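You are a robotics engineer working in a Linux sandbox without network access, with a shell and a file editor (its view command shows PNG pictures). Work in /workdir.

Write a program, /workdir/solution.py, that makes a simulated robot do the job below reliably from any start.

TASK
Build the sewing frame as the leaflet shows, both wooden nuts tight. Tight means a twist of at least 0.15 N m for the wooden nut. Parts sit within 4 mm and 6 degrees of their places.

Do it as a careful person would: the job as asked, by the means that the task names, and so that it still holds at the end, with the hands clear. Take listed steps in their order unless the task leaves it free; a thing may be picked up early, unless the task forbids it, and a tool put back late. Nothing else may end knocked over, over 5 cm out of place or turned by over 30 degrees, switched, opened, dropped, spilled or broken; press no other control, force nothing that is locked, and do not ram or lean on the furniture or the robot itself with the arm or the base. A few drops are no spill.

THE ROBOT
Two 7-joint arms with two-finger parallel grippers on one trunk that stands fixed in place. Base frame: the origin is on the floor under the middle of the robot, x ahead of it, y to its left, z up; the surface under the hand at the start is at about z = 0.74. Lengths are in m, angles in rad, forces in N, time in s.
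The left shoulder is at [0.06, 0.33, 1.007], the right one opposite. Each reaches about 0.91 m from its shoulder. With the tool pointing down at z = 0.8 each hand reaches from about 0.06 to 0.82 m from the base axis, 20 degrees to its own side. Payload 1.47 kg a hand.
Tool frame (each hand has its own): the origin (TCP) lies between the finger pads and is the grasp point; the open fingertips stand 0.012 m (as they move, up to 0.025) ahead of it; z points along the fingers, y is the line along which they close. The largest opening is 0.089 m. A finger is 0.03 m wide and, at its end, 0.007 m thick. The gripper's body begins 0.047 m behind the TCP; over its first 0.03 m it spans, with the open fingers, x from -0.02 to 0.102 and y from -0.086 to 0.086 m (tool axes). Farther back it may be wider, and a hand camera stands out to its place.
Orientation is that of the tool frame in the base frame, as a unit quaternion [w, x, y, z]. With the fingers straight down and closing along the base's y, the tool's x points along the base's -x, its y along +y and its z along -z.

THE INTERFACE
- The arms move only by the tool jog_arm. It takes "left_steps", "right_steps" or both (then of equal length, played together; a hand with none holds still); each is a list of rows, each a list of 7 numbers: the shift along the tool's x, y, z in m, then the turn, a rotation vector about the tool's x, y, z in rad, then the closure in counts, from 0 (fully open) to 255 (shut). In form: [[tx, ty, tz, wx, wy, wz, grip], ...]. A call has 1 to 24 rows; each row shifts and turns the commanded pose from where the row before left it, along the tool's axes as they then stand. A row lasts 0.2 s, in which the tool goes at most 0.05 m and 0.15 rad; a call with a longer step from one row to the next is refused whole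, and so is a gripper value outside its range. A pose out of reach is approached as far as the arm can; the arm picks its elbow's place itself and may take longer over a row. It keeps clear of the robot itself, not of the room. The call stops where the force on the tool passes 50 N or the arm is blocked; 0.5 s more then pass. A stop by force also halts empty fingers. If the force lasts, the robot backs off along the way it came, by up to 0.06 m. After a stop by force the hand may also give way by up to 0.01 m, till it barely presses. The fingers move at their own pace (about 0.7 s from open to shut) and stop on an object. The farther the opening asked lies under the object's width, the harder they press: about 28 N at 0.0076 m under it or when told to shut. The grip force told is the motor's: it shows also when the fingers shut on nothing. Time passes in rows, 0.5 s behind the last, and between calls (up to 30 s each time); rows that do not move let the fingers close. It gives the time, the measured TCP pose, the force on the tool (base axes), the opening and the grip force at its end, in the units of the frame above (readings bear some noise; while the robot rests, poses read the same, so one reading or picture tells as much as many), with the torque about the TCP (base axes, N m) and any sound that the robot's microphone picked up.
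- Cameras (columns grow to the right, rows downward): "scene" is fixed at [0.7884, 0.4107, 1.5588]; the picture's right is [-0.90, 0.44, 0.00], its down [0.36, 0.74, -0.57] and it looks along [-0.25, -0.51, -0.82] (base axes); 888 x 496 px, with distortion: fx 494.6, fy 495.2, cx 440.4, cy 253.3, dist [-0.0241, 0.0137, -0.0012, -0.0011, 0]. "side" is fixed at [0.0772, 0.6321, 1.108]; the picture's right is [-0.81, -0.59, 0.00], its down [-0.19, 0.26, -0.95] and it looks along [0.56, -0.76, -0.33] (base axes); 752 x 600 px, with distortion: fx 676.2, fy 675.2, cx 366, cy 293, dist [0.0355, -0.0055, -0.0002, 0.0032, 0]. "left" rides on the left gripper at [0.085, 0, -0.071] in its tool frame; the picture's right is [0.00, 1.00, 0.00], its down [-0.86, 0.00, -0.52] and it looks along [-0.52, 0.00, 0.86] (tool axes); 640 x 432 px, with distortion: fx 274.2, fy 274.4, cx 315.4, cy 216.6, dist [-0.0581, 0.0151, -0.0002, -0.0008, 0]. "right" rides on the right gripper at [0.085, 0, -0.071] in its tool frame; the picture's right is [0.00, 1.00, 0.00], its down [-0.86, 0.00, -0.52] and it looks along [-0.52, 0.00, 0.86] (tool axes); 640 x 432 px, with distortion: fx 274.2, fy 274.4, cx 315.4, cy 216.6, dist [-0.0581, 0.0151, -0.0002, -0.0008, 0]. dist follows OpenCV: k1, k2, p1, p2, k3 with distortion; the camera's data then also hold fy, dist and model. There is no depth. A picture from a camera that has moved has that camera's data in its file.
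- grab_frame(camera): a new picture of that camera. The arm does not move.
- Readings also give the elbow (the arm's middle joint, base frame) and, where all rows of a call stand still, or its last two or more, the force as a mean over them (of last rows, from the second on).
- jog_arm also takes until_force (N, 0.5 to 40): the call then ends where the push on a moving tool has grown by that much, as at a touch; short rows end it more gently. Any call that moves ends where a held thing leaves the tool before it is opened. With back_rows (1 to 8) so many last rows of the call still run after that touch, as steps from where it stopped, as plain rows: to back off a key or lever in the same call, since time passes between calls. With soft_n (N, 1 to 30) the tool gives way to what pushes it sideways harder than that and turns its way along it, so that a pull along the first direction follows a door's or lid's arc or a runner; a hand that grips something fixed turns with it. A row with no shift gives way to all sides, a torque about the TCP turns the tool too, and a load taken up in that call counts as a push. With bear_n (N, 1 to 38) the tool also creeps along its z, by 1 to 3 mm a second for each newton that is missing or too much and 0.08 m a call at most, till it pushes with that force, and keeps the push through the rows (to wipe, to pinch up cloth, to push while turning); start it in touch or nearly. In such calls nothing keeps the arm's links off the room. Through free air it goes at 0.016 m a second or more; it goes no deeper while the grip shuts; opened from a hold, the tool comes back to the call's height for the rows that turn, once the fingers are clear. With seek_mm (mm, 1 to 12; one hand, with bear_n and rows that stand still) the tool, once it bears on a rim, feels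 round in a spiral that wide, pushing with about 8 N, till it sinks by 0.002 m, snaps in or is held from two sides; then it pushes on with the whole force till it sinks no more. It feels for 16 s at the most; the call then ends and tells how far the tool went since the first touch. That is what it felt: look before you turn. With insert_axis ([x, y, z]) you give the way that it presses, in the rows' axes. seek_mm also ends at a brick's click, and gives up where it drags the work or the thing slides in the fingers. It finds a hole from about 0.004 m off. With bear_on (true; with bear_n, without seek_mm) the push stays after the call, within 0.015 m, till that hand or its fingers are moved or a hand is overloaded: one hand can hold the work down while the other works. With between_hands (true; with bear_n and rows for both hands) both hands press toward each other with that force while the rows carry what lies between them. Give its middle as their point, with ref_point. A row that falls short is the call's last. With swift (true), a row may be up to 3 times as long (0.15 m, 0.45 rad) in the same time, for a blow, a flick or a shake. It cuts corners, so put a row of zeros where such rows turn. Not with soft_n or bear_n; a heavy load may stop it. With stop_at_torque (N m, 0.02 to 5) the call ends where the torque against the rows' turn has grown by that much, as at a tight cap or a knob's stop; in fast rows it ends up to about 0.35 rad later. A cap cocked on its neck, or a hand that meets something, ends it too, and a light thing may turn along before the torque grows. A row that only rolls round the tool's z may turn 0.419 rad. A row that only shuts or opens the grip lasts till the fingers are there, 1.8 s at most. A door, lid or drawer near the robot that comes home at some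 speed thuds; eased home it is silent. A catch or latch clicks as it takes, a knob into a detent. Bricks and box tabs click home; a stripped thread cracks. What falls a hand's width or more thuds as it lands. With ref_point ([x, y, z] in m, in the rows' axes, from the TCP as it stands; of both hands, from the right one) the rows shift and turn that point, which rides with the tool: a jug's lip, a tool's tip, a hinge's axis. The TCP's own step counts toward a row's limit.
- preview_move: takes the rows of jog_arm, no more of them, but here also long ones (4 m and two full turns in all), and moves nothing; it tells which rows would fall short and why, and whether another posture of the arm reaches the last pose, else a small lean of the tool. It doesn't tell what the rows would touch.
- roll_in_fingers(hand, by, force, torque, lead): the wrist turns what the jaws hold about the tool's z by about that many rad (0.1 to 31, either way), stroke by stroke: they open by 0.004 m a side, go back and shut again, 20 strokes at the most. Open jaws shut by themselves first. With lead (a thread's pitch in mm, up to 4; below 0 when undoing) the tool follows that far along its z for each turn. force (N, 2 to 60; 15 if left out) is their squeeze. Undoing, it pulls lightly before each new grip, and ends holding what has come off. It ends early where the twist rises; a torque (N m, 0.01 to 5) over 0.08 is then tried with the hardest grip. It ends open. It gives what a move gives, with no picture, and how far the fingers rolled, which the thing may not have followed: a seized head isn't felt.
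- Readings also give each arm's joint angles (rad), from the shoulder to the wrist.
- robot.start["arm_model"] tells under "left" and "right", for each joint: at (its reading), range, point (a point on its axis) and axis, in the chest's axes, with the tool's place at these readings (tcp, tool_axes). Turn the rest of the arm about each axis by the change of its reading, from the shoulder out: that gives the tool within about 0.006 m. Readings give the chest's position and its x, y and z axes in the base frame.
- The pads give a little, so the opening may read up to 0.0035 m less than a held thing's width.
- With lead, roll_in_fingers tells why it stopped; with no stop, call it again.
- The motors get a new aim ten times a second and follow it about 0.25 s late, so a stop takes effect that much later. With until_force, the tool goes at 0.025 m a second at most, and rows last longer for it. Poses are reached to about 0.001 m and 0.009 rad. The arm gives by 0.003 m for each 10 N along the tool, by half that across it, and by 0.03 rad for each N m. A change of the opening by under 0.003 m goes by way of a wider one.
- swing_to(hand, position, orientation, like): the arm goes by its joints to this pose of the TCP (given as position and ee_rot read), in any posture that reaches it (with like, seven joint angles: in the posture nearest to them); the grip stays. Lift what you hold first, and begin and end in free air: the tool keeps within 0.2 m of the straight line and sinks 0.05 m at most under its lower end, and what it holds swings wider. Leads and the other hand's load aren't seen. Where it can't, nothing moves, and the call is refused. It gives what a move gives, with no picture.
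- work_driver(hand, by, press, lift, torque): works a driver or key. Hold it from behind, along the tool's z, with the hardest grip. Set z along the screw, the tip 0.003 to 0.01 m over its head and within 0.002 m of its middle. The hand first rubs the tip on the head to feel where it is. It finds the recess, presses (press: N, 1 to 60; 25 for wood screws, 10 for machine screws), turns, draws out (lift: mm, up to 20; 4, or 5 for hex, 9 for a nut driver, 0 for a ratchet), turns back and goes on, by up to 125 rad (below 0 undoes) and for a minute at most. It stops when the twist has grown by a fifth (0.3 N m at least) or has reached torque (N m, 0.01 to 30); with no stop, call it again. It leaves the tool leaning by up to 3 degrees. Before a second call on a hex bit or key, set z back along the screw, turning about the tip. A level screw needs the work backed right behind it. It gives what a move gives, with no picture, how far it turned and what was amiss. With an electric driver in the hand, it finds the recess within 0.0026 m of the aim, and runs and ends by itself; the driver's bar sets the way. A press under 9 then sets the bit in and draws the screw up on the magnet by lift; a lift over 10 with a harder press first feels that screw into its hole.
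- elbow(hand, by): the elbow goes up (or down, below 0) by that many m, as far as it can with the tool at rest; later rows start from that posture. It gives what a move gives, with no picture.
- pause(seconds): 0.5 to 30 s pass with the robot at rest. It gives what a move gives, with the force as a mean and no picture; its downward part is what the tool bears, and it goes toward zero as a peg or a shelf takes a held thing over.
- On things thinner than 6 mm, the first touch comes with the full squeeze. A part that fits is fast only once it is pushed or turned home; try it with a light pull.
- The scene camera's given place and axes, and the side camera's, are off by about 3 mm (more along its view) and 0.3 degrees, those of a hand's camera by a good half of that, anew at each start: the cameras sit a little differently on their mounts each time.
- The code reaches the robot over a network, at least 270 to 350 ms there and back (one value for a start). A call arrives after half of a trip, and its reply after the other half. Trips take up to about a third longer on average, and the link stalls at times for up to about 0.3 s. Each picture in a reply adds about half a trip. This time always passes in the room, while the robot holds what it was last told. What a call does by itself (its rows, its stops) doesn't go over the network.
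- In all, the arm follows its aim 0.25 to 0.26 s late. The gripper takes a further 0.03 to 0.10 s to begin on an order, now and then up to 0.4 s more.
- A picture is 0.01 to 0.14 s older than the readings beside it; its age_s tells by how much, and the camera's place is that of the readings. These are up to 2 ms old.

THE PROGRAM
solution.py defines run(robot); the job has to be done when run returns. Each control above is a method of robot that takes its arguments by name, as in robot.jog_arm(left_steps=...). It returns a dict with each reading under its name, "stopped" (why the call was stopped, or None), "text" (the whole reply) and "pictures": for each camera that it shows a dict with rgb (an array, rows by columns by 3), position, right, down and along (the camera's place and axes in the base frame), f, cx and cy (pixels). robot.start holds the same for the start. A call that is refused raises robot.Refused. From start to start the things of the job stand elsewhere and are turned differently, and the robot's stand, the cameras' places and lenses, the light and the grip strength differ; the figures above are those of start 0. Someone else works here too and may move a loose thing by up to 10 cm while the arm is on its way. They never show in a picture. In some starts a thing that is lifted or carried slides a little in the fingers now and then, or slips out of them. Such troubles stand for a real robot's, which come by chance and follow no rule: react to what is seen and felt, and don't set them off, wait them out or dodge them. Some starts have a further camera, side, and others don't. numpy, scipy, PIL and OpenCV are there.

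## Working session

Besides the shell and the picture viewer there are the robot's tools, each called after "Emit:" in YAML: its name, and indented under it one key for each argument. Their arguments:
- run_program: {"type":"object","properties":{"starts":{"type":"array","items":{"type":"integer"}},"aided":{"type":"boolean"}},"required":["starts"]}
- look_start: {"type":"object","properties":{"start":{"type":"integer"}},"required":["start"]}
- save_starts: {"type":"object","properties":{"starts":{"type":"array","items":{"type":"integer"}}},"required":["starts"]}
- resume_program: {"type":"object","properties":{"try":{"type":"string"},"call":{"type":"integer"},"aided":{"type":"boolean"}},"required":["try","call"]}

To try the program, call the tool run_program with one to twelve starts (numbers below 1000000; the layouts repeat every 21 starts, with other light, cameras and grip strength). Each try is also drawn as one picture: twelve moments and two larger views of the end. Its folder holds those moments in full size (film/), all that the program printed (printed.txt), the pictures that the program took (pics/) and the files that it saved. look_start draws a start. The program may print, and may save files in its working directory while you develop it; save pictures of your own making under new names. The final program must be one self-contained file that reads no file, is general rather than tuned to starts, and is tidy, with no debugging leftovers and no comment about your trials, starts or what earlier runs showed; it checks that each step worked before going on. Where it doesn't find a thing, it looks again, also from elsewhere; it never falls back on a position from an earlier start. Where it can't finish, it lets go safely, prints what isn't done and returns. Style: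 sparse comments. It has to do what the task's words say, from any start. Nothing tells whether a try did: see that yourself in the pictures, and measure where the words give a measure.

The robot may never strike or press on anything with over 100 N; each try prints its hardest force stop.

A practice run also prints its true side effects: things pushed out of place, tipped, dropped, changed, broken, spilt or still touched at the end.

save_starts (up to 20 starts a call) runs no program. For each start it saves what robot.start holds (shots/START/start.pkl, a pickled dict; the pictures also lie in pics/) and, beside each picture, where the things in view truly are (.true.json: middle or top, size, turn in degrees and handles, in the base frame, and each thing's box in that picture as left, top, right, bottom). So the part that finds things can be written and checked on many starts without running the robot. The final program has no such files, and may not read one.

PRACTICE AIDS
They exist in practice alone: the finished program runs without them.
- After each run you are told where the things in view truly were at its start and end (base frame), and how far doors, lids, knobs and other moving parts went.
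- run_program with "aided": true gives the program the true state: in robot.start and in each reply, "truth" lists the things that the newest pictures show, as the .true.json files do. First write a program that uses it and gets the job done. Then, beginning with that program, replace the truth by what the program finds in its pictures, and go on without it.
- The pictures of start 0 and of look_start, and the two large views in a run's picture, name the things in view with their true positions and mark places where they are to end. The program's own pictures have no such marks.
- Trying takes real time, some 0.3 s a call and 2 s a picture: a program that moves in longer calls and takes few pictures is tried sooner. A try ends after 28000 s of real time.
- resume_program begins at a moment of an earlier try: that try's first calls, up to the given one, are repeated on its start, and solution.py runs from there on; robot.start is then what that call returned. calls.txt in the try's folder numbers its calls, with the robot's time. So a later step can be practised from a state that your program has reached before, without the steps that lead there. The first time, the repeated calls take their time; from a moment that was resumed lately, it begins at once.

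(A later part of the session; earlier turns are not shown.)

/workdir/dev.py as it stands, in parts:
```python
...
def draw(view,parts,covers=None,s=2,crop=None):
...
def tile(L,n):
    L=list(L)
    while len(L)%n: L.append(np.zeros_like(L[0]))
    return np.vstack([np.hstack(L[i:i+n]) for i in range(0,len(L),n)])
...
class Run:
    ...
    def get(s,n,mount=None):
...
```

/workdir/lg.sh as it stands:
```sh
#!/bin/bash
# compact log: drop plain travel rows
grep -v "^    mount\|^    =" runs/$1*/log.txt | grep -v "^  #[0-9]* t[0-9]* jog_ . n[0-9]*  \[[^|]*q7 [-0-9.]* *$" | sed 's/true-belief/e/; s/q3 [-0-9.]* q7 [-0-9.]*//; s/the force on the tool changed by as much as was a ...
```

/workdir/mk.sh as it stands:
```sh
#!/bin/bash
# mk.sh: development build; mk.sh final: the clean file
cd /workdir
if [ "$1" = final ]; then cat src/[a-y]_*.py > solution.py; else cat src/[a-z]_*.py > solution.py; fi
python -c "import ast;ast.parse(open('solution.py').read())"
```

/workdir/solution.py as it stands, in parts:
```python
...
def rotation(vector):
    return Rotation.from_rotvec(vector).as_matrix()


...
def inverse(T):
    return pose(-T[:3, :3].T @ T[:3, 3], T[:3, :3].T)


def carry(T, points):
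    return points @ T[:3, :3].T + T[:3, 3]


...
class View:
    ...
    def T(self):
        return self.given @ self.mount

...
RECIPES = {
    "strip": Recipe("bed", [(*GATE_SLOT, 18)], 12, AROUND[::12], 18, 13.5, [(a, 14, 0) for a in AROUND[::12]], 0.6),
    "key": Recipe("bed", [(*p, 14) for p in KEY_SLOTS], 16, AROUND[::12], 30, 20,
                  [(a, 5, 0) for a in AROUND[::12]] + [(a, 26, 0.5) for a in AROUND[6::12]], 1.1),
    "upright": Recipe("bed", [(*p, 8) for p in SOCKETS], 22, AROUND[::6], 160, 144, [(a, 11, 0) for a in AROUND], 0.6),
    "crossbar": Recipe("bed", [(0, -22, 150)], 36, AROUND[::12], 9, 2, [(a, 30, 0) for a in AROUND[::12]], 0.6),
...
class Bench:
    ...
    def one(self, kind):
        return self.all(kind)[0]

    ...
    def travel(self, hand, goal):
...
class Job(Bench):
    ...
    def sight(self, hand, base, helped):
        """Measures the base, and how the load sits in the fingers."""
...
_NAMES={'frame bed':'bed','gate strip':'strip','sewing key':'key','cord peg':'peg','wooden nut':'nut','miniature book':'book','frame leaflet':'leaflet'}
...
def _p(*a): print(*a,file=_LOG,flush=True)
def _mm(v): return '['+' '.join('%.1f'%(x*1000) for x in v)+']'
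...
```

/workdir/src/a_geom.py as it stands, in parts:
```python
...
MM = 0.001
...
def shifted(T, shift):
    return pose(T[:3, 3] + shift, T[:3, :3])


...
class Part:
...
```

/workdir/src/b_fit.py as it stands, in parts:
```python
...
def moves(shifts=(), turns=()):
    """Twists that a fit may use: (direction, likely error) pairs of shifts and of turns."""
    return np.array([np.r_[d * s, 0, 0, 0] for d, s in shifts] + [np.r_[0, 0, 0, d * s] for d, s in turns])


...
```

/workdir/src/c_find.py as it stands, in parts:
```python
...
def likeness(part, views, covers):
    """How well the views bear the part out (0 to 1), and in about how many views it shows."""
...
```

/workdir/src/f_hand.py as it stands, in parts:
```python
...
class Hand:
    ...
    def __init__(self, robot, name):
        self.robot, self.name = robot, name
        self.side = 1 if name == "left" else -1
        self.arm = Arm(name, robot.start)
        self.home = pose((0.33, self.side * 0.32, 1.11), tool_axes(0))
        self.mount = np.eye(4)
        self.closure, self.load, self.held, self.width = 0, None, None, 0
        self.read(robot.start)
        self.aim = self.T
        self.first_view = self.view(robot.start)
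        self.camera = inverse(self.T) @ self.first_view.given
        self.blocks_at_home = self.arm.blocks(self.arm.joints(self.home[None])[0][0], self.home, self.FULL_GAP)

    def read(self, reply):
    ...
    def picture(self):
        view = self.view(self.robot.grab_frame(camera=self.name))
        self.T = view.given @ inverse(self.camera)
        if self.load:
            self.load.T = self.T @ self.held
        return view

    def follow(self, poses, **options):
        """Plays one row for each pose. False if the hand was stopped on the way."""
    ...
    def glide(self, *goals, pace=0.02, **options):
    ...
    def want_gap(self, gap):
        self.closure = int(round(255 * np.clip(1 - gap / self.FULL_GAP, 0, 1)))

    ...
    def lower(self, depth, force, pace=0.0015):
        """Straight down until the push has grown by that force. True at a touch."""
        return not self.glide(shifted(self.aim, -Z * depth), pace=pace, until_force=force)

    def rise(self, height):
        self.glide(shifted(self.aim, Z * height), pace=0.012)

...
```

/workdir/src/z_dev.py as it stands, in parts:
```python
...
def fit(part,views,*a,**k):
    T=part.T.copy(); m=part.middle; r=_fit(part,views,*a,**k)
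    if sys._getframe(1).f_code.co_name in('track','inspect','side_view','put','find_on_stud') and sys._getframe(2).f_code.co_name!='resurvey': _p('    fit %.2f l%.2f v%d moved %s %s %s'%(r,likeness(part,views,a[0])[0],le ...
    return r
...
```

```bash
cd /workdir; grep -h "peg" runs/012_start16/log.txt | grep -v "block" | tail -12 | cut -c1-170; grep VERD runs/012_*/log.txt; python - <<'E'
import json,glob
for f in sorted(glob.glob('/workdir/shots/0/**/*scene*.true.json',recursive=True))[:1]:
    j=json.load(open(f)); 
    for t in (j if isinstance(j,list) else j.get('things',j)):
        if 'peg' in str(t.get('name')): print(t)
E
```

```text
    held peg true-belief [0.5 0.2 -0.1] yaw 0.0 tilt 2/0.2
    fit 0.60 l0.27 v1 moved [-0.7 0.1 0.8] [0.7 0.  0. ] peg true-belief [1.2 0.0 -0.9] yaw 0.0 tilt 2/0.7
    fit 0.55 l0.26 v1 moved [-0.7 0.1 0.8] [0.5 0.  0. ] peg true-belief [1.3 0.1 -0.9] yaw 0.0 tilt 2/0.5
> insert peg[583.4 -60.1 934.2] 
    held peg true-belief [-0.3 0.7 0.2] yaw 0.0 tilt 0/0.2
    fit 0.61 l0.32 v1 moved [-0.8 -0.2 1.0] [-1. -0. -0.] peg true-belief [0.5 0.9 -0.8] yaw 0.0 tilt 0/1.0
    fit 0.53 l0.32 v1 moved [-0.8 -0.2 1.0] [-0.9 -0.  -0. ] peg true-belief [0.6 0.9 -0.8] yaw 0.0 tilt 0/1.0
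< insert peg true-belief [-0.6 -0.9 0.4] yaw -0.1 tilt 0/0.5 True
> inspect peg[582.9 -60.2 903.0] 
    fit 0.90 l0.77 v1 moved [0.9 0.0 0.9] [0. 0. 0.] peg true-belief [0.3 0.2 -0.9] yaw -0.1 tilt 1/0.0
< inspect peg true-belief [1.1 0.2 0.0] yaw -0.1 tilt 1/0.0 True
< put peg true-belief [1.1 0.2 0.0] yaw -0.1 tilt 1/0.0 
{'name': 'cord peg', 'centre': [0.731, -0.083, 0.763], 'size': [0.016, 0.016, 0.046], 'yaw': -124.0, 'tilt': 0, 'foot_top_z': [0.74, 0.786], 'box': [346, 277, 354, 293]}
{'name': 'cord peg', 'centre': [0.569, -0.325, 0.763], 'size': [0.016, 0.016, 0.046], 'yaw': -122.0, 'tilt': 0, 'foot_top_z': [0.74, 0.786], 'box': [377, 164, 384, 182]}
{'name': 'cord peg', 'centre': [0.588, -0.202, 0.77], 'size': [0.016, 0.016, 0.046], 'yaw': 84.0, 'tilt': 7, 'foot_top_z': [0.746, 0.794], 'box': [391, 205, 398, 220]}
{'name': 'peg block', 'centre': [0.552, -0.238, 0.757], 'size': [0.052, 0.27, 0.034], 'yaw': -84.0, 'tilt': 0, 'foot_top_z': [0.74, 0.774], 'box': [340, 163, 463, 239]}
```

```bash
cd /workdir; ./lg.sh 016_start7 170 | grep -n "TROUBLE\|^> put\|^> screw\|stops so far: [0-9]* | stopped" | head -30
```

```text
25:> put strip[420.7 5.0 800.8] left cost 0.7 lean 0 w 14
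49:> put key[548.4 -306.3 827.1] right cost 2.0 lean 0 w 26
114:> put key[462.2 -306.5 827.7] right cost 2.3 lean 0 w 5
141:> put key[507.5 -302.9 827.5] right cost 2.1 lean 0 w 5
205:< TROUBLE put the key won't go in key e [-2.0 -0.1 -1.4] yaw 0.0 tilt 5/0.4
239:> put key[525.0 179.6 809.1] right cost 2.3 lean 10 w 5
269:> put upright[683.9 218.1 877.9] left cost 0.4 lean 0 w 11
303:> put upright[743.5 66.3 876.4] left cost 1.3 lean 20 w 11
335:> put crossbar[495.7 -122.5 797.9] right cost 0.9 lean 0 w 30
360:> put nut[436.7 146.0 798.8] left cost 1.8 lean 0 w 39
373:> screw nut[612.8 36.7 923.2] 
395:< TROUBLE leave the nut isn't seated 
533:< TROUBLE resurvey the bed wasn't found 
621:< TROUBLE resurvey the bed wasn't found 
648:< TROUBLE resurvey the bed wasn't found 
675:< TROUBLE resurvey the bed wasn't found 
```

```bash
cd /workdir; ./lg.sh 016_start7 230 | sed -n 360,400p | sed "s/{'until_force'://; s/jog_ //; s/stopped in row//; s/(left hand)//; s/(right hand)//"; grep -A8 "^> screw" runs/016_start7/log.txt | grep roll | cut -c1-900
```

```text
> put nut[436.7 146.0 798.8] left cost 1.8 lean 0 w 39
  #339 pic68 left
    held nut e [0.7 0.2 -0.5] yaw -1.3 tilt 0/0.2
    fit 0.48 l0.48 v1 moved [-2.2 -1.0 -0.0] [ 0.   0.  -0.2] crossbar e [1.4 0.8 0.0] yaw -0.1 tilt 0/0.0
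    fit 0.99 l0.82 v1 moved [-0.2 -0.0 0.3] [-0.8 -0.1  0. ] nut e [0.9 0.2 -0.8] yaw -1.3 tilt 0/0.9
    fit 0.65 l0.56 v1 moved [0.3 1.0 0.0] [0. 0. 0.] 
> insert nut[613.1 37.0 941.8] 
  #341 t711 l n18  5} [613.3 36.4 941.9] F[-0.1, 0.1, 0.6] M[-0.03, -0.01, 0.02] w39.5   18 : touch
< insert nut e [-0.1 0.3 -0.2] yaw -1.2 tilt 0/0.1 True
  #342 pic69 left
    held nut e [0.2 0.3 -0.3] yaw -1.2 tilt 0/0.1
    fit 0.96 l0.80 v1 moved [-0.0 0.0 -0.1] [0.5 0.1 0. ] nut e [0.2 0.3 -0.2] yaw -1.2 tilt 0/0.6
< put nut e [0.2 0.3 -0.2] yaw -1.2 tilt 0/0.6 
> screw nut[612.8 36.7 923.2] 
  #343 t762 roll l n0 {'by': 13, 'torque': 0.28, 'lead': 2.0} [613.8 35.6 938.7] F[0.2, 0.1, -0.3] M[0.02, 0.01, -0.02] w59.0  fingers rolled: 13.003 | strokes: 6
  #344 pic70 left
    fit 0.49 l0.39 v1 moved [0.9 -0.1 -3.2] [-0.   0.   0.4] nut e [0.3 0.4 0.0] yaw 18.4 tilt 0/0.6
    fit 0.98 l0.69 v1 moved [1.1 0.7 -4.0] [-0.   0.   4.1] nut e [0.1 -0.4 0.8] yaw -0.4 tilt 0/0.6
    fit 0.97 l0.69 v1 moved [1.0 0.6 -4.0] [ 0.  -0.  -9.3] nut e [0.2 -0.3 0.8] yaw -2.0 tilt 0/0.6
  #346 t816 roll l n0 {'by': 13, 'torque': 0.28, 'lead': 2.0} [614.0 35.5 936.3] F[-0.1, -0.1, -0.6] M[0.0, 0.01, 0.03] w59.6  fingers rolled: 13.003 | strokes: 6
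  #347 pic71 left
    fit 0.43 l0.41 v1 moved [0.3 -0.6 -3.4] [-0.   0.   3.2] nut e [-0.3 0.2 0.2] yaw 15.5 tilt 0/0.6
    fit 0.93 l0.82 v1 moved [0.4 -0.2 -3.7] [-0.   0.   3.6] nut e [-0.4 -0.2 0.5] yaw 0.0 tilt 0/0.6
    fit 0.93 l0.80 v1 moved [0.4 -0.2 -3.7] [  0.   -0.  -10.9] nut e [-0.4 -0.2 0.5] yaw -0.5 tilt 0/0.6
  #349 t878 roll l n0 {'by': 13, 'torque': 0.28, 'lead': 2.0} [613.6 36.8 933.5] F[-0.4, -0.2, 0.5] M[-0.02, 0.0, 0.0] w59.8  fingers rolled: 11.973 | strokes: 6 | stopped: the twist at the wrist rose to the torque asked for
  #350 pic72 left
    fit 0.76 l0.87 v1 moved [-1.3 -0.3 -2.5] [ 0.  -0.  -8.6] nut e [0.9 0.1 0.0] yaw -0.4 tilt 0/0.6
    fit 0.47 l0.52 v1 moved [-1.2 -0.7 -2.5] [-0.   0.   3.7] nut e [0.8 0.5 -0.0] yaw 17.3 tilt 0/0.6
    fit 0.76 l0.87 v1 moved [-1.3 -0.3 -2.6] [-0.   0.   6.3] nut e [0.9 0.1 0.1] yaw -0.2 tilt 0/0.6
< screw nut e [1.3 -0.1 0.0] yaw -0.2 tilt 0/0.0 
> leave  
  #352 pic73 left
> inspect nut[612.7 37.1 913.0] 
    fit 0.19 l0.09 v1 moved [-1.5 -1.3 -3.5] [0. 0. 0.] nut e [3.8 1.1 49.5] yaw -0.2 tilt 0/0.0
< inspect nut e [2.3 -0.1 46.0] yaw -0.2 tilt 0/0.0 False
< TROUBLE leave the nut isn't seated 
> let_go  
< let_go  
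> let_go  
< let_go  
> resurvey  
  #343 t762 roll l n0 {'by': 13, 'torque': 0.28, 'lead': 2.0} [613.8 35.6 938.7] F[0.2, 0.1, -0.3] M[0.02, 0.01, -0.02] w59.0 q3 0.30 q7 -1.3 fingers rolled: 13.003 | strokes: 6
  #346 t816 roll l n0 {'by': 13, 'torque': 0.28, 'lead': 2.0} [614.0 35.5 936.3] F[-0.1, -0.1, -0.6] M[0.0, 0.01, 0.03] w59.6 q3 0.43 q7 -1.7 fingers rolled: 13.003 | strokes: 6
```

View /workdir/runs/016_start7/film.png

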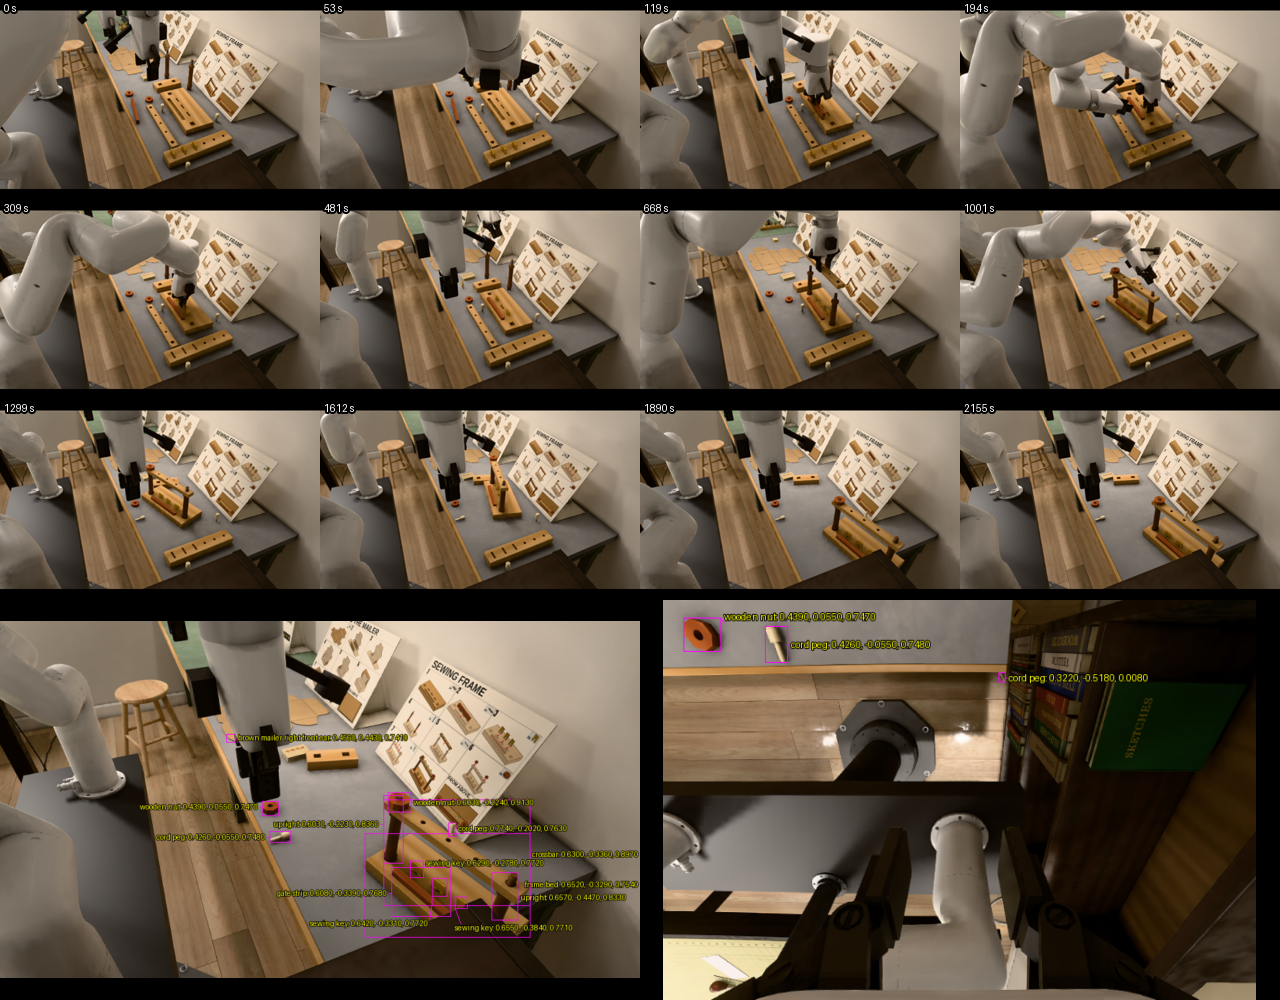

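```bash
cd /workdir; cat > lg.sh <<'E'
#!/bin/bash
# compact log: drop plain travel rows
grep -v "^    mount\|^    =" runs/$1*/log.txt | grep -v "^  #[0-9]* t[0-9]* jog_ . n[0-9]*  \[[^|]*q7 [-0-9.]* *$" | grep -v "^  #[0-9]* t[0-9]* swin [^|]*q7 [-0-9.]* *$" | sed "s/true-belief/e/; s/q3 [-0-9.]* q7 [-0-9.]*//; s/the force on the tool changed by as much as was asked.*/touch/; s/{'until_force'://; s/jog_ //; s/stopped in row//; s/(left hand)//; s/(right hand)//; s/ M\[[^]]*\]//; s/stops so far: [0-9]* *|*//" | grep -v "^> let_go  $\|^< let_go  $\|^> inspect\|^> leave\|^< leave\|^> insert" | cut -c1-${2:-200}
E
./lg.sh 016_start7 150 | awk '/^> put key/{n++} n==1' | head -48
```

```text
> put key[548.4 -306.3 827.1] right cost 2.0 lean 0 w 26
  #53 pic14 right
    held key e [-0.4 -1.2 0.4] yaw 0.5 tilt 0/0.2
    fit 0.88 l0.95 v1 moved [0.2 0.0 0.0] [0.  0.  0.1] bed e [0.8 -0.1 0.0] yaw 0.4 tilt 0/0.0
    fit 0.63 l0.69 v1 moved [0.5 -1.7 5.2] [-0.1 -2.5 -0. ] key e [-0.9 0.5 -4.8] yaw 0.5 tilt 0/2.3
  #55 t155 r n24  5} [625.8 -132.2 800.3] F[2.9, -1.4, 0.1] w25.8   21 : touch
  #57 t158 r n11  5} [624.3 -131.9 800.3] F[1.0, -1.0, -0.1] w25.8   5 : touch
  #59 t161 r n12  5} [624.3 -131.8 800.3] F[-0.5, -0.2, -0.7] w25.8   6 : touch
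  #61 t164 r n12  5} [624.8 -131.9 800.3] F[-1.9, -1.8, 0.1] w25.8   6 : touch
  #63 t168 r n12  5} [624.3 -131.9 800.4] F[0.8, -1.6, 0.2] w25.8   6 : touch
  #65 t170 r n11  5} [624.6 -131.5 800.3] F[-1.4, -1.1, 2.0] w25.8   5 : touch
  #67 t174 r n11  5} [624.7 -131.6 800.3] F[-2.1, -1.7, 0.7] w25.8   6 : touch
  #69 t177 r n12  5} [624.7 -132.0 800.1] F[-0.5, 0.4, 0.5] w25.8   4 : touch
< insert key e [-1.7 1.7 -5.0] yaw 0.5 tilt 3/0.2 False
  #71 pic15 right
    held key e [-2.1 0.0 -5.5] yaw 0.5 tilt 3/0.2
    fit 0.99 l0.99 v1 moved [-1.2 0.5 0.0] [ 0.   0.  -0.4] bed e [0.0 -0.7 0.0] yaw -0.2 tilt 0/0.0
  #74 pic16 left
    fit 0.70 l0.65 v1 moved [0.6 -0.5 0.3] [0. 0. 0.] bed e [-0.6 -0.1 -0.3] yaw -0.2 tilt 0/0.0
    fit 0.75 l0.79 v2 moved [-1.2 0.0 -4.0] [0.1 5.3 0. ] key e [-0.9 0.0 -1.6] yaw 0.5 tilt 3/5.5
  #76 t191 r n24  5} [622.4 -130.3 816.1] F[-0.3, -0.6, 0.0] w25.8   11 : touch
  #78 t194 r n20  5} [622.0 -129.6 816.5] F[0.0, -0.5, 0.4] w25.8   6 : touch
  #80 t198 r n20  5} [622.1 -131.0 815.3] F[-0.5, -0.2, 0.1] w25.8   8 : touch
  #82 t201 r n19  5} [622.9 -129.2 816.5] F[-0.2, 1.0, -0.1] w25.8   5 : touch
  #84 t204 r n19  5} [621.3 -131.6 814.2] F[-0.9, -1.7, 0.3] w25.8   7 : touch
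  #86 t207 r n19  5} [623.7 -131.1 816.2] F[0.2, -0.5, -0.2] w25.8   6 : touch
  #88 t210 r n20  5} [621.5 -128.2 816.5] F[-0.1, -0.6, -0.2] w25.8   5 : touch
  #90 t214 r n20  5} [620.8 -131.5 813.7] F[-0.9, -0.3, -0.7] w25.8   8 : touch
< insert key e [-0.1 1.2 -1.5] yaw 0.6 tilt 3/0.1 False
  #92 pic17 right
    held key e [-0.4 0.4 -1.3] yaw 0.5 tilt 3/0.1
    fit 0.86 l0.94 v1 moved [0.2 -0.3 0.0] [0.  0.  0.1] bed e [-0.2 -0.4 0.0] yaw -0.2 tilt 0/0.0
  #93 pic18 left
    fit 0.71 l0.66 v1 moved [0.5 -0.3 0.2] [0. 0. 0.] bed e [-0.7 -0.1 -0.2] yaw -0.2 tilt 0/0.0
    fit 0.30 l0.77 v2 moved [0.0 0.0 -0.1] [-0.   0.3 -0. ] key e [-0.4 0.3 -1.2] yaw 0.5 tilt 3/0.2
    fit 0.29 l0.77 v2 moved [0.3 0.0 0.3] [-0.1  0.9 -0. ] key e [-0.7 0.3 -1.6] yaw 0.5 tilt 3/0.8
  #95 t221 r n24  5} [621.9 -131.0 815.2] F[-0.5, -0.9, 1.4] w25.8   12 : touch
  #97 t224 r n19  5} [621.5 -131.1 814.6] F[-1.5, -2.6, 0.9] w25.8   7 : touch
  #99 t227 r n19  5} [621.9 -131.2 814.7] F[-0.5, -1.0, -0.7] w25.8   5 : touch
  #101 t231 r n19  5} [622.8 -129.4 816.2] F[0.6, -0.2, 1.2] w25.8   6 : touch
  #103 t236 r n20  5} [620.8 -131.7 800.5] F[0.7, -1.5, -0.2] w25.8   16 : touch
< insert key e [-0.1 1.4 -1.3] yaw 0.6 tilt 3/0.2 True
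  #104 pic19 right
    held key e [-0.2 0.0 -1.2] yaw 0.5 tilt 3/0.1
  #105 pic20 left
    fit 0.74 l0.77 v2 moved [-0.8 -0.5 -0.4] [-0.  -0.9  0. ] key e [0.5 0.5 -0.8] yaw 0.5 tilt 3/1.0
< put key e [0.5 0.5 -0.8] yaw 0.5 tilt 3/1.0 
  #108 pic21 left
```

```bash
cd /workdir; export OMP_NUM_THREADS=1 OPENBLAS_NUM_THREADS=1; cat > t13.py <<'E'
from dev import *
r=Run('016_start7')
L=[]
for n in (14,17):
    v,P=r.get(n); part=v.load
    cov=P+[v.fingers]
    L.append(draw(v,[],cov,4,(part.middle,160)))
    L.append(draw(v,[part],cov,4,(part.middle,160)))
    for dz in range(-8,9,2):
        t=Part('key',shifted(part.T,Z*dz*MM)); cv=[c for c in cov if c is not part]
        s=fit(t,[v],cv,moves([(Z,0.001),(v.H['T'][:3,1],0.001),(v.H['T'][:3,0],0.001)]))
        print(n,dz,'%.2f %.2f'%(s,likeness(t,[v],cv)[0]),((t.middle-part.middle)*1000).round(1))
cv2.imwrite('v/a.png',tile(L,4))
E
python t13.py
```

```text
14 -8 0.18 0.46 [-1.3 -1.6 -6.9]
14 -6 0.44 0.59 [-1.4 -1.6 -4.8]
14 -4 0.42 0.55 [-0.4 -1.7 -3.9]
14 -2 0.50 0.68 [-1.6 -1.5 -0.4]
14 0 0.50 0.60 [-1.  -1.6  0.2]
14 2 0.49 0.59 [-0.2 -1.7  1. ]
14 4 0.27 0.56 [ 0.3 -1.7  4.1]
14 6 0.50 0.54 [ 0.9 -1.7  5.9]
14 8 0.47 0.51 [ 1.4 -1.7  6.6]
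17 -8 0.57 0.73 [-1.3  0.1 -6.6]
17 -6 0.57 0.71 [-0.5 -0.  -5.3]
17 -4 0.89 0.95 [-1.6  0.1 -2.2]
17 -2 0.87 0.87 [-1.1  0.1 -1.4]
17 0 0.85 0.85 [ 0.  -0.1 -0.2]
17 2 0.76 0.78 [ 1.  -0.2  1. ]
17 4 0.25 0.55 [ 1.3 -0.3  3.2]
17 6 0.32 0.51 [ 1.  -0.4  5. ]
17 8 0.30 0.42 [-0.8 -0.5  9.2]
```

View /workdir/v/a.png

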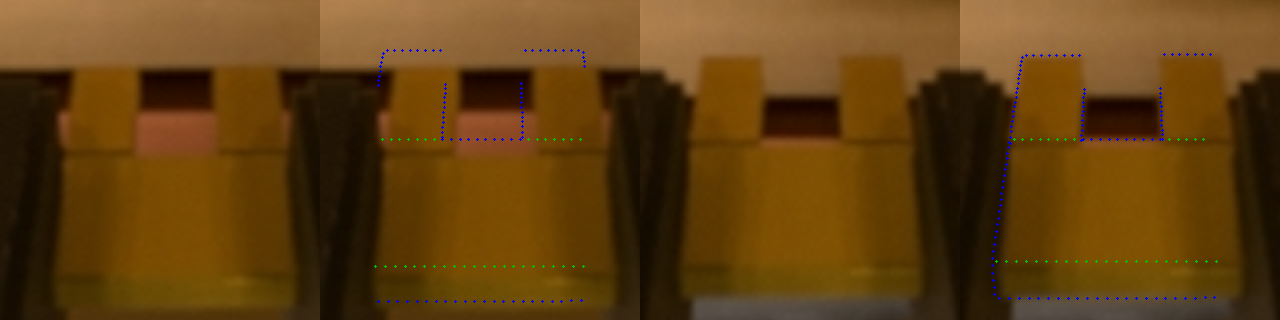

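```bash
cd /workdir; python - <<'E'
p='src/f_hand.py'; s=open(p).read()
s=s.replace('''        self.aim = self.T
        return "rose''','''        self.aim = self.T
        self.want_gap(self.gap)
        return "rose''')
open(p,'w').write(s)
E
cat > x_ins.py <<'E'

def _vert(hand): return (-hand.aim[2,:3]).tolist()
def _B(hand):
    hand.rise(0.002); hand.follow([hand.aim]*2,bear_n=10,seek_mm=3,insert_axis=_vert(hand))
def _spiral(hand,r,n=24,turns=4):
    c=hand.aim; return [shifted(c,r*min(1,(k+1)/(n-6))*rotation(Z*2*np.pi*turns*k/n)[:,0]*(k<n-1)) for k in range(n)]
def _C(hand): hand.follow(_spiral(hand,0.0025),bear_n=3,insert_axis=_vert(hand))
def _G(hand): hand.follow(_spiral(hand,0.0025),bear_n=7,insert_axis=_vert(hand))
def _D(hand): hand.follow([hand.aim]*10,bear_n=8,soft_n=1,insert_axis=_vert(hand))
_put=Job.put
def _xput(self,plan):
    hand,part,recipe=plan.hand,plan.part,RECIPES[plan.part.kind]
    base,depth=self.one(recipe.base),recipe.depth*MM
    if part.kind in XK and XK[part.kind]:
        place=inverse(base.T)@plan.seat; N=XK[part.kind]; XK[part.kind]=0
        self.travel(hand,shifted(plan.seat@inverse(hand.held),Z*(depth+0.034)))
        for trial in range(N):
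            self.sight(hand,base,True); seat=base.T@place
            tr=lambda k,m:min([t for t in _S['truth'] if _NAMES.get(t['name'],t['name'])==k],key=lambda t:np.linalg.norm(t['centre']-m))
            b0=np.array(tr('bed',self.one('bed').middle)['centre'])
            a=self.random.uniform(0,6.3); r=(0.0015,0.0025)[trial//4%2]; d=r*rotation(Z*a)[:,0]
            hand.glide(shifted(seat@inverse(hand.held),d+Z*(depth+0.010)))
            hand.lower(depth+0.018,5); z1=part.T[2,3]-seat[2,3]; off=part.T[:2,3]-seat[:2,3]; name='-'; z2=z1; t0=hand.T
            if z1>0.003+0.01*(part.kind=='nut'):
                name='BCGD'[trial%4]
                try: globals()['_'+name](hand)
                except Trouble as e: name+=' '+str(e)[:150]
                hand.aim=hand.T; z2=part.T[2,3]-seat[2,3]
                hand.lower(max(z2,0)+0.006,5)
            z3=part.T[2,3]-seat[2,3]
            hand.picture(); t=tr(part.kind,part.middle); 
            _p('XX %s r%.1f off%s first %.1f %s -> %.1f %.1f true z %.0f tilt %s hand moved %s bed %s'%(part.kind,r*1000,_mm(off),z1*1000,name,z2*1000,z3*1000,1000*(t['centre'][2]-carry(seat,part.shape.middle)[2]),t['tilt'],_mm(hand.T[:2,3]-t0[:2,3]),_mm((np.array(tr('bed',self.one('bed').middle)['centre'])-b0)[:2])))
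            hand.rise(seat[2,3]+depth+0.034-part.T[2,3])
        plan=plan._replace(seat=base.T@place)
    if not any(XK.values()): self.PATIENCE=-1; raise SystemExit
    return _put(self,plan)
Job.put=_xput
_run2=_run
def _run(robot):
    global XK
    try: _run2(robot)
    except SystemExit: pass
E
./mk.sh; cat x_ins.py >> solution.py; cat >> solution.py <<'E'
XK={'strip':16,'key':16,'upright':16}
E
```

```text
(no output)
```

Emit:
run_program:
  starts: [16,7]
  aided: true

```text
start 16: the program ran to its end; ended at 1054 s after 542 calls; force stops 0; side effects: upright is still touched; picture: runs/017_start16/film.png
truly, at the start (base frame, m): frame bed middle [0.603, -0.005, 0.755], turned -89.0 degrees; upright middle [0.707, 0.266, 0.828], turned -140.0 degrees; upright middle [0.63, 0.249, 0.828], turned 94.0 degrees; crossbar middle [0.485, -0.04, 0.748], turned -93.0 degrees; gate strip middle [0.417, -0.073, 0.751], turned -88.0 degrees; sewing key middle [0.435, -0.236, 0.777], turned -91.0 degrees; cord peg middle [0.732, -0.061, 0.763], turned 21.0 degrees; sewing key middle [0.479, -0.236, 0.777], turned -91.0 degrees; cord peg middle [0.73, -0.157, 0.763], turned -128.0 degrees; sewing key middle [0.523, -0.237, 0.777], turned -91.0 degrees; cord peg middle [0.725, 0.046, 0.763], turned -175.0 degrees; wooden nut middle [0.433, 0.154, 0.747], turned -9.0 degrees; wooden nut middle [0.501, 0.184, 0.747], turned -137.0 degrees; peg block middle [0.545, -0.237, 0.757], turned -91.0 degrees; upright block middle [0.645, 0.185, 0.755], turned -90.0 degrees; miniature book middle [0.585, 0.315, 0.749], turned -87.0 degrees
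truly, at the end (base frame, m): frame bed middle [0.581, -0.007, 0.755], turned -91.0 degrees; upright middle [0.707, 0.266, 0.828], turned -140.0 degrees; upright middle [0.56, 0.112, 0.893], turned 88.0 degrees; crossbar middle [0.485, -0.04, 0.748], turned -93.0 degrees; gate strip middle [0.537, -0.006, 0.769], turned 89.0 degrees; sewing key middle [0.572, 0.048, 0.773], turned -90.0 degrees; cord peg middle [0.732, -0.061, 0.763], turned 21.0 degrees; sewing key middle [0.571, -0.007, 0.773], turned -91.0 degrees; cord peg middle [0.73, -0.157, 0.763], turned -128.0 degrees; sewing key middle [0.57, -0.062, 0.773], turned -91.0 degrees; cord peg middle [0.725, 0.046, 0.763], turned -175.0 degrees; wooden nut middle [0.433, 0.154, 0.747], turned -9.0 degrees; wooden nut middle [0.501, 0.184, 0.747], turned -137.0 degrees; upright block middle [0.645, 0.185, 0.755], turned -90.0 degrees; miniature book middle [0.585, 0.315, 0.749], turned -87.0 degrees; brown mailer right inner wall middle [0.535, 0.419, 0.741], turned to -0.0 degrees (shut 90.0, open 0.0)
truly, parts that move: brown mailer right front ear turns from 90 (shut) to 0 (open) degrees: -0 at the start, -0 to -0 on the way, -0 at the end; brown mailer right inner wall turns from 90 (shut) to 0 (open) degrees: -0 at the start, -0 to -0 on the way, -0 at the end; brown mailer right wall top turns from 90 (shut) to 0 (open) degrees: -0 at the start, -0 to -0 on the way, -0 at the end; brown mailer right lid wing turns from 90 (shut) to 0 (open) degrees: 0 at the start, 0 to 0 on the way, 0 at the end; cover of the sketches book turns from 0 (shut) to 178 (open) degrees: -0 at the start, -0 to -0 on the way, -0 at the end; cover of the day book book turns from 0 (shut) to 178 (open) degrees: -0 at the start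, -0 to -0 on the way, -0 at the end
Trouble: the bed isn't where it was.
VERDICT BAD worst 345.1 [('upright', 57, 2), ('upright', 241, 2), ('crossbar', 171, 0), ('nut', 192, 0), ('nut', 345, 0), ('peg', 217, 0), ('peg', 223, 0), ('peg', 223, 0)]

start 7: the program ran to its end; ended at 2639 s after 996 calls; force stops 0; side effects: none; picture: runs/017_start7/film.png
truly, at the start (base frame, m): frame bed middle [0.635, -0.078, 0.755], turned -91.0 degrees; upright middle [0.744, 0.066, 0.828], turned -136.0 degrees; upright middle [0.684, 0.219, 0.828], turned -142.0 degrees; crossbar middle [0.495, -0.124, 0.748], turned -90.0 degrees; gate strip middle [0.421, 0.005, 0.751], turned -99.0 degrees; sewing key middle [0.461, -0.307, 0.777], turned -89.0 degrees; cord peg middle [0.539, -0.044, 0.763], turned 96.0 degrees; sewing key middle [0.505, -0.306, 0.777], turned -89.0 degrees; cord peg middle [0.729, -0.197, 0.763], turned -112.0 degrees; sewing key middle [0.549, -0.305, 0.777], turned -89.0 degrees; cord peg middle [0.491, -0.364, 0.763], turned 163.0 degrees; wooden nut middle [0.437, 0.146, 0.747], turned -97.0 degrees; wooden nut middle [0.512, 0.059, 0.747], turned -83.0 degrees; peg block middle [0.571, -0.305, 0.757], turned -89.0 degrees; upright block middle [0.645, 0.135, 0.755], turned -90.0 degrees; miniature book middle [0.585, 0.265, 0.749], turned -87.0 degrees
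truly, at the end (base frame, m): frame bed middle [0.626, -0.067, 0.755], turned -94.0 degrees; upright middle [0.744, 0.066, 0.828], turned -136.0 degrees; upright middle [0.684, 0.219, 0.828], turned -142.0 degrees; crossbar middle [0.495, -0.124, 0.748], turned -90.0 degrees; gate strip middle [0.581, -0.064, 0.769], turned 86.0 degrees; sewing key middle [0.62, -0.012, 0.773], turned -94.0 degrees; cord peg middle [0.539, -0.044, 0.763], turned 96.0 degrees; sewing key middle [0.615, -0.067, 0.776], turned -94.0 degrees; cord peg middle [0.729, -0.197, 0.763], turned -112.0 degrees; sewing key middle [0.612, -0.121, 0.773], turned -94.0 degrees; cord peg middle [0.491, -0.364, 0.763], turned 163.0 degrees; wooden nut middle [0.437, 0.146, 0.747], turned -97.0 degrees; wooden nut middle [0.512, 0.059, 0.747], turned -83.0 degrees; brown mailer right front ear middle [0.456, 0.443, 0.741], turned to -0.0 degrees (shut 90.0, open 0.0); brown mailer right inner wall middle [0.535, 0.369, 0.741], turned to -0.0 degrees (shut 90.0, open 0.0); peg block middle [0.572, -0.305, 0.757], turned -89.0 degrees
truly, parts that move: brown mailer right front ear turns from 90 (shut) to 0 (open) degrees: -0 at the start, -0 to -0 on the way, -0 at the end; brown mailer right inner wall turns from 90 (shut) to 0 (open) degrees: -0 at the start, -0 to -0 on the way, -0 at the end; brown mailer right wall top turns from 90 (shut) to 0 (open) degrees: -0 at the start, -0 to -0 on the way, -0 at the end; cover of the sketches book turns from 0 (shut) to 178 (open) degrees: -0 at the start, -0 to -0 on the way, -0 at the end; cover of the day book book turns from 0 (shut) to 178 (open) degrees: -0 at the start, -0 to -0 on the way, -0 at the end
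Trouble: the strip won't go in.
Trouble: the key isn't seated.
Trouble: a key wasn't found.
Trouble: the key isn't where it was.
Trouble: a key wasn't found.
Trouble: a key wasn't found.
Trouble: a key wasn't found.
Trouble: a key wasn't found.
Trouble: a key wasn't found.
Not fitted: 1 x key, 2 x upright, 1 x crossbar, 2 x nut, 3 x peg
VERDICT BAD worst 302.8 [('key', 3, 57), ('upright', 133, 0), ('upright', 288, 0), ('crossbar', 195, 0), ('nut', 194, 0), ('nut', 303, 0), ('peg', 160, 0), ('peg', 156, 0), ('peg', 171, 0)]
```

```bash
cd /workdir; for r in 017_start16 017_start7; do echo $r; grep "^XX" runs/$r/log.txt | sed 's/XX //; s/hand moved/h/; s/\.0\b//g; s/true z/tz/; s/first//' | cut -c1-150; done
```

```text
017_start16
strip r1.5 off[1.3 -0.3]  10.8 B -> 1.1 1.1 tz 0 tilt 0 h [-1.1 -0.9] bed [0 0]
strip r1.5 off[0.6 -1.5]  0.8 - -> 0.8 0.8 tz 0 tilt 0 h [-0.8 0.2] bed [0 0]
strip r1.5 off[2 1.1]  11.8 G -> 5.7 6.1 tz 6 tilt 4 h [-1.1 -0.1] bed [0 0]
strip r1.5 off[0.9 -0.7]  1.2 - -> 1.2 1.2 tz 0 tilt 0 h [-0.8 0] bed [0 0]
strip r2.5 off[-2.3 2.8]  13.3 B -> 6.3 6.3 tz 6 tilt 4 h [2.3 -0.8] bed [0 0]
strip r2.5 off[-2.7 -0.5]  13.1 C -> 12.9 12.9 tz 12 tilt 1 h [-1.2 -0.5] bed [0 0]
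strip r2.5 off[-1 2.4]  12.8 G -> 6.5 6.6 tz 6 tilt 4 h [0.7 0.9] bed [0 0]
strip r2.5 off[0.7 0.4]  4.7 D -> 4.6 4.7 tz 3 tilt 0 h [-1 -0.6] bed [0 0]
strip r1.5 off[-0.2 -3.7]  11.8 B -> 4.6 4.6 tz 4 tilt 3 h [-0 3.9] bed [0 0]
strip r1.5 off[0.6 -0.1]  5.1 C -> 5.1 5.1 tz 4 tilt 0 h [-3 -0.7] bed [-3 -1]
strip r1.5 off[1.6 2.6]  11.5 G -> 6.4 6.4 tz 6 tilt 4 h [-1.1 0.2] bed [1 0]
strip r1.5 off[-0.2 -0.2]  7.5 D -> 6.9 7 tz 6 tilt 0 h [-0.7 -0.2] bed [-1 0]
strip r2.5 off[0.6 -0.8]  6.9 B -> 6.6 6.7 tz 6 tilt 1 h [-8.5 7.2] bed [-8 6]
strip r2.5 off[1.7 -1.3]  11.8 C -> 11 6.6 tz 5 tilt 1 h [-1 0.1] bed [0 0]
strip r2.5 off[0.4 -0]  9.8 G -> 6.5 6.5 tz 6 tilt 0 h [-0.5 -0.1] bed [0 0]
strip r2.5 off[-1.3 4.3]  12.9 D -> 12.8 12.8 tz 12 tilt 1 h [-1.6 -1.1] bed [0 0]
key r1.5 off[1.8 1.4]  16 B -> -0 -0 tz 0 tilt 1 h [-2.7 -1.4] bed [0 0]
key r1.5 off[-0.2 -1.1]  0.3 - -> 0.3 0.3 tz 0 tilt 1 h [-0.8 0.8] bed [0 0]
key r1.5 off[1.7 1.7]  15.7 G -> 15.7 15.7 tz 16 tilt 2 h [-0.3 1.5] bed [0 0]
key r1.5 off[-0.2 -2]  0.1 - -> 0.1 0.1 tz 0 tilt 1 h [-0.7 1.1] bed [0 0]
key r2.5 off[0.2 -0.9]  14 B -> 0.4 0.4 tz 0 tilt 2 h [-1.2 0.4] bed [0 0]
key r2.5 off[0.9 -1.7]  0.1 - -> 0.1 0.1 tz 0 tilt 1 h [-0.6 0.7] bed [0 0]
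key r2.5 off[-0.5 -1.4]  13.9 G -> 0.2 0.3 tz 0 tilt 1 h [-0.4 1.4] bed [-1 0]
key r2.5 off[-1.7 -0.9]  15 D -> 0.5 0.6 tz 0 tilt 2 h [0.4 0.5] bed [0 0]
key r1.5 off[-0 -1.7]  0.9 - -> 0.9 0.9 tz 0 tilt 2 h [-0.8 0.8] bed [0 0]
key r1.5 off[-0.9 -2.1]  0.2 - -> 0.2 0.2 tz 0 tilt 2 h [-0.5 1] bed [0 0]
key r1.5 off[-0.1 -2]  0.2 - -> 0.2 0.2 tz 0 tilt 1 h [-0.6 1] bed [0 0]
key r1.5 off[-0.2 -1.4]  0.2 - -> 0.2 0.2 tz 0 tilt 1 h [-0.9 0.9] bed [0 0]
key r2.5 off[-0.3 -6.2]  15.9 B -> 0.1 0.2 tz 0 tilt 1 h [0 5.6] bed [0 0]
key r2.5 off[0.3 -2]  0.1 - -> 0.1 0.1 tz 0 tilt 1 h [-0.8 0.9] bed [0 0]
key r2.5 off[1.8 1.6]  16.4 G -> 15.9 15.7 tz 16 tilt 1 h [-0.1 1.6] bed [0 0]
key r2.5 off[1 -0.5]  15.2 D -> 0.3 0.4 tz 0 tilt 2 h [-1.8 -0.5] bed [0 0]
upright r1.5 off[0.2 -1]  0.5 - -> 0.5 0.5 tz 0 tilt 1 h [0.5 -0.3] bed [0 0]
upright r1.5 off[0.9 -1.1]  0.4 - -> 0.4 0.4 tz 0 tilt 1 h [0.6 -0.1] bed [0 0]
upright r1.5 off[2.2 -0.3]  0.4 - -> 0.4 0.4 tz 0 tilt 2 h [0.4 -0.2] bed [0 0]
upright r1.5 off[1.6 -0.9]  0.1 - -> 0.1 0.1 tz 0 tilt 2 h [0.5 0.2] bed [0 0]
upright r2.5 off[1.3 -2.2]  0.1 - -> 0.1 0.1 tz 0 tilt 2 h [0.7 -0] bed [0 0]
upright r2.5 off[1.7 1.3]  21.6 C -> 21.6 21.5 tz 22 tilt 2 h [0.4 0.2] bed [0 0]
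upright r2.5 off[-0.1 3.2]  21.6 G -> 21.6 21.5 tz 22 tilt 2 h [0.8 -1.1] bed [0 0]
upright r2.5 off[-1.8 -1.6]  -0.1 - -> -0.1 -0.1 tz 0 tilt 1 h [0.8 0] bed [0 0]
upright r1.5 off[0.1 -1.1]  -0 - -> -0 -0 tz 0 tilt 1 h [0.5 0.1] bed [0 0]
upright r1.5 off[-2 0.1]  0.3 - -> 0.3 0.3 tz 0 tilt 0 h [0.5 -0.2] bed [0 0]
upright r1.5 off[-2.3 -1]  0.1 - -> 0.1 0.1 tz 0 tilt 0 h [0.6 -0.1] bed [0 0]
upright r1.5 off[0 -2.1]  0.2 - -> 0.2 0.2 tz 0 tilt 1 h [0.6 -0.1] bed [0 0]
upright r2.5 off[-4.7 0.2]  22.3 B -> 22.2 22.1 tz 22 tilt 1 h [-2.1 -1.1] bed [0 0]
upright r2.5 off[-5.8 -0.5]  21.5 C -> 21.4 21.4 tz 22 tilt 2 h [0.7 -0.3] bed [0 0]
upright r2.5 off[-1.9 -0.8]  -0 - -> -0 -0 tz 0 tilt 1 h [0.8 -0] bed [0 0]
upright r2.5 off[-0.8 2.8]  21.8 D -> 21.8 21.9 tz 22 tilt 2 h [1.1 -0.5] bed [0 0]
017_start7
strip r1.5 off[-0.2 -1.3]  9.4 B -> -1 -1 tz 0 tilt 0 h [0.1 0.3] bed [0 0]
strip r1.5 off[0.3 0.5]  0.5 - -> 0.5 0.5 tz 0 tilt 0 h [-0.1 -0.1] bed [0 0]
strip r1.5 off[1.1 -0.4]  -0.3 - -> -0.3 -0.3 tz 0 tilt 0 h [-0.5 -0.2] bed [0 0]
strip r1.5 off[2.1 -1]  11.9 D -> -0 -0 tz 0 tilt 0 h [-1.8 1.6] bed [0 0]
strip r2.5 off[1.3 -3.4]  11.9 B -> 5.8 5.9 tz 6 tilt 5 h [-0.7 1] bed [0 0]
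strip r2.5 off[1 -2.7]  11.4 C -> 6.2 6.3 tz 3 tilt 2 h [1 1.5] bed [1 -1]
strip r2.5 off[-2 -2.1]  13 G -> 2.6 2.6 tz 2 tilt 2 h [1.2 1.4] bed [0 0]
strip r2.5 off[0.8 -0.9]  9.2 D -> 2.5 2.7 tz 2 tilt 2 h [-1.1 1] bed [0 0]
strip r1.5 off[-2.2 1]  12.3 B -> 3.2 3.2 tz 3 tilt 0 h [2.2 -0.4] bed [0 0]
strip r1.5 off[1.2 -0.8]  10.1 C -> 3.5 3.5 tz 3 tilt 0 h [-0.3 -0.3] bed [1 0]
strip r1.5 off[1.2 -0.6]  10 G -> 3.2 3.2 tz 3 tilt 2 h [-0.3 -0.2] bed [0 -1]
strip r1.5 off[1.1 -0.6]  9 D -> 4.3 4.4 tz 4 tilt 2 h [-1.5 0.8] bed [0 0]
strip r2.5 off[0.5 0]  6.2 B -> 5.9 5.9 tz 4 tilt 2 h [2.5 9.1] bed [4 9]
strip r2.5 off[1.9 0.7]  11.3 C -> 4.2 4.3 tz 4 tilt 0 h [-0.8 -0.5] bed [0 0]
strip r2.5 off[1.1 -1.6]  11.2 G -> 4.3 4.4 tz 4 tilt 2 h [-0.8 0.1] bed [1 -1]
strip r2.5 off[1 0.9]  8 D -> 7.7 7.7 tz 4 tilt 3 h [-1.5 -0.1] bed [0 0]
key r1.5 off[0.9 -0.7]  0 - -> 0 0 tz 0 tilt 0 h [0.3 1.1] bed [0 0]
key r1.5 off[0.7 2.2]  16.1 C -> 4.4 0 tz 0 tilt 0 h [0.3 -0.7] bed [0 0]
key r1.5 off[-0.2 0.1]  0 - -> 0 0 tz 0 tilt 0 h [0.6 1.2] bed [0 0]
key r1.5 off[1.7 1.4]  15.7 D -> 3.1 0 tz 0 tilt 0 h [-1.1 -0.5] bed [0 0]
key r2.5 off[-0.4 -0.6]  0.2 - -> 0.2 0.2 tz 0 tilt 1 h [0.2 1.1] bed [0 0]
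key r2.5 off[0.6 -0.7]  -0.1 - -> -0.1 -0.1 tz 0 tilt 0 h [0.1 1.4] bed [0 0]
key r2.5 off[-2.2 -1.1]  15.9 G -> -0.1 -0.1 tz 0 tilt 0 h [1.7 1.3] bed [0 0]
key r2.5 off[0.3 -0.2]  -0 - -> -0 -0 tz 0 tilt 0 h [0.4 1.5] bed [0 0]
key r1.5 off[-3 -1.7]  15.9 B -> -0.3 -0.3 tz 0 tilt 0 h [3.4 2.3] bed [0 0]
key r1.5 off[-0 0.3]  -0.2 - -> -0.2 -0.2 tz 0 tilt 0 h [0.3 1.3] bed [0 0]
key r1.5 off[-0 1.4]  17.2 G -> 16.6 16.4 tz 16 tilt 1 h [2.2 0.3] bed [0 0]
key r1.5 off[0.2 -2.4]  0.9 - -> 0.9 0.9 tz 0 tilt 0 h [0.2 1.2] bed [0 0]
key r2.5 off[-0.4 -2.4]  1.1 - -> 1.1 1.1 tz 0 tilt 3 h [0.4 1.3] bed [0 0]
key r2.5 off[-2 1.1]  17.4 C -> 10.8 1.4 tz 0 tilt 4 h [1.2 -0.9] bed [0 1]
key r2.5 off[0.9 -1]  16.1 G -> 1.9 2 tz 0 tilt 2 h [0.2 1.6] bed [0 0]
key r2.5 off[-0.1 -1.4]  1.8 - -> 1.8 1.8 tz 0 tilt 3 h [0.4 1.4] bed [0 0]
```

```bash
cd /workdir; export OMP_NUM_THREADS=1 OPENBLAS_NUM_THREADS=1; cat > t14.py <<'E'
from dev import *
rows=[]
for name in ('017_start16','017_start7','016_start7','016_start14'):
    r=Run(name); seq=[]
    for e in r.ev:
        if e['tag'].startswith('pic'):
            H=e['hands'][e['tag'][4:]]
            if H['load'] is not None: seq.append((e['n'],H['load'],H['T'][2,3],(H['T'][:2,3]-H['aim'][:2,3])*1000))
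    for a,b,c in zip(seq,seq[1:],seq[2:]):
        if a[1]==b[1]==c[1] and a[2]-b[2]>0.03 and c[2]-b[2]>0.03 and b[0]-a[0]<=5:
            rows.append(np.c_[a[3],b[3],c[3]])
A=np.vstack(rows); print(len(A)); print(A[:16].round(1).T)
w=np.linalg.lstsq(A[:,:2],A[:,2],rcond=None)[0]; print(w,(A[:,:2]@w-A[:,2]).std(),A.std(0))
E
python t14.py
```

```text
60
[[ 0.1  0.5 -1.1  1.1 -0.2  0.4 -0.2 -0.6 -0.6  1.  -1.3  0.6 -1.5 -0.2 -0.8 -1.9]
 [ 0.8 -0.5 -0.4  0.8  0.2  0.4 -0.1 -0.  -1.1  0.9 -0.5  0.3 -0.1 -0.3 -1.3  0.1]
 [-0.9 -0.4 -1.7  0.2 -0.6  1.4 -1.6 -1.4 -0.9  0.8 -1.5 -0.2 -0.8 -1.9 -1.4 -1. ]]
[0.4293517  0.35505896] 0.791638847891851 [1.06543022 1.0224327  1.1084869 ]
```

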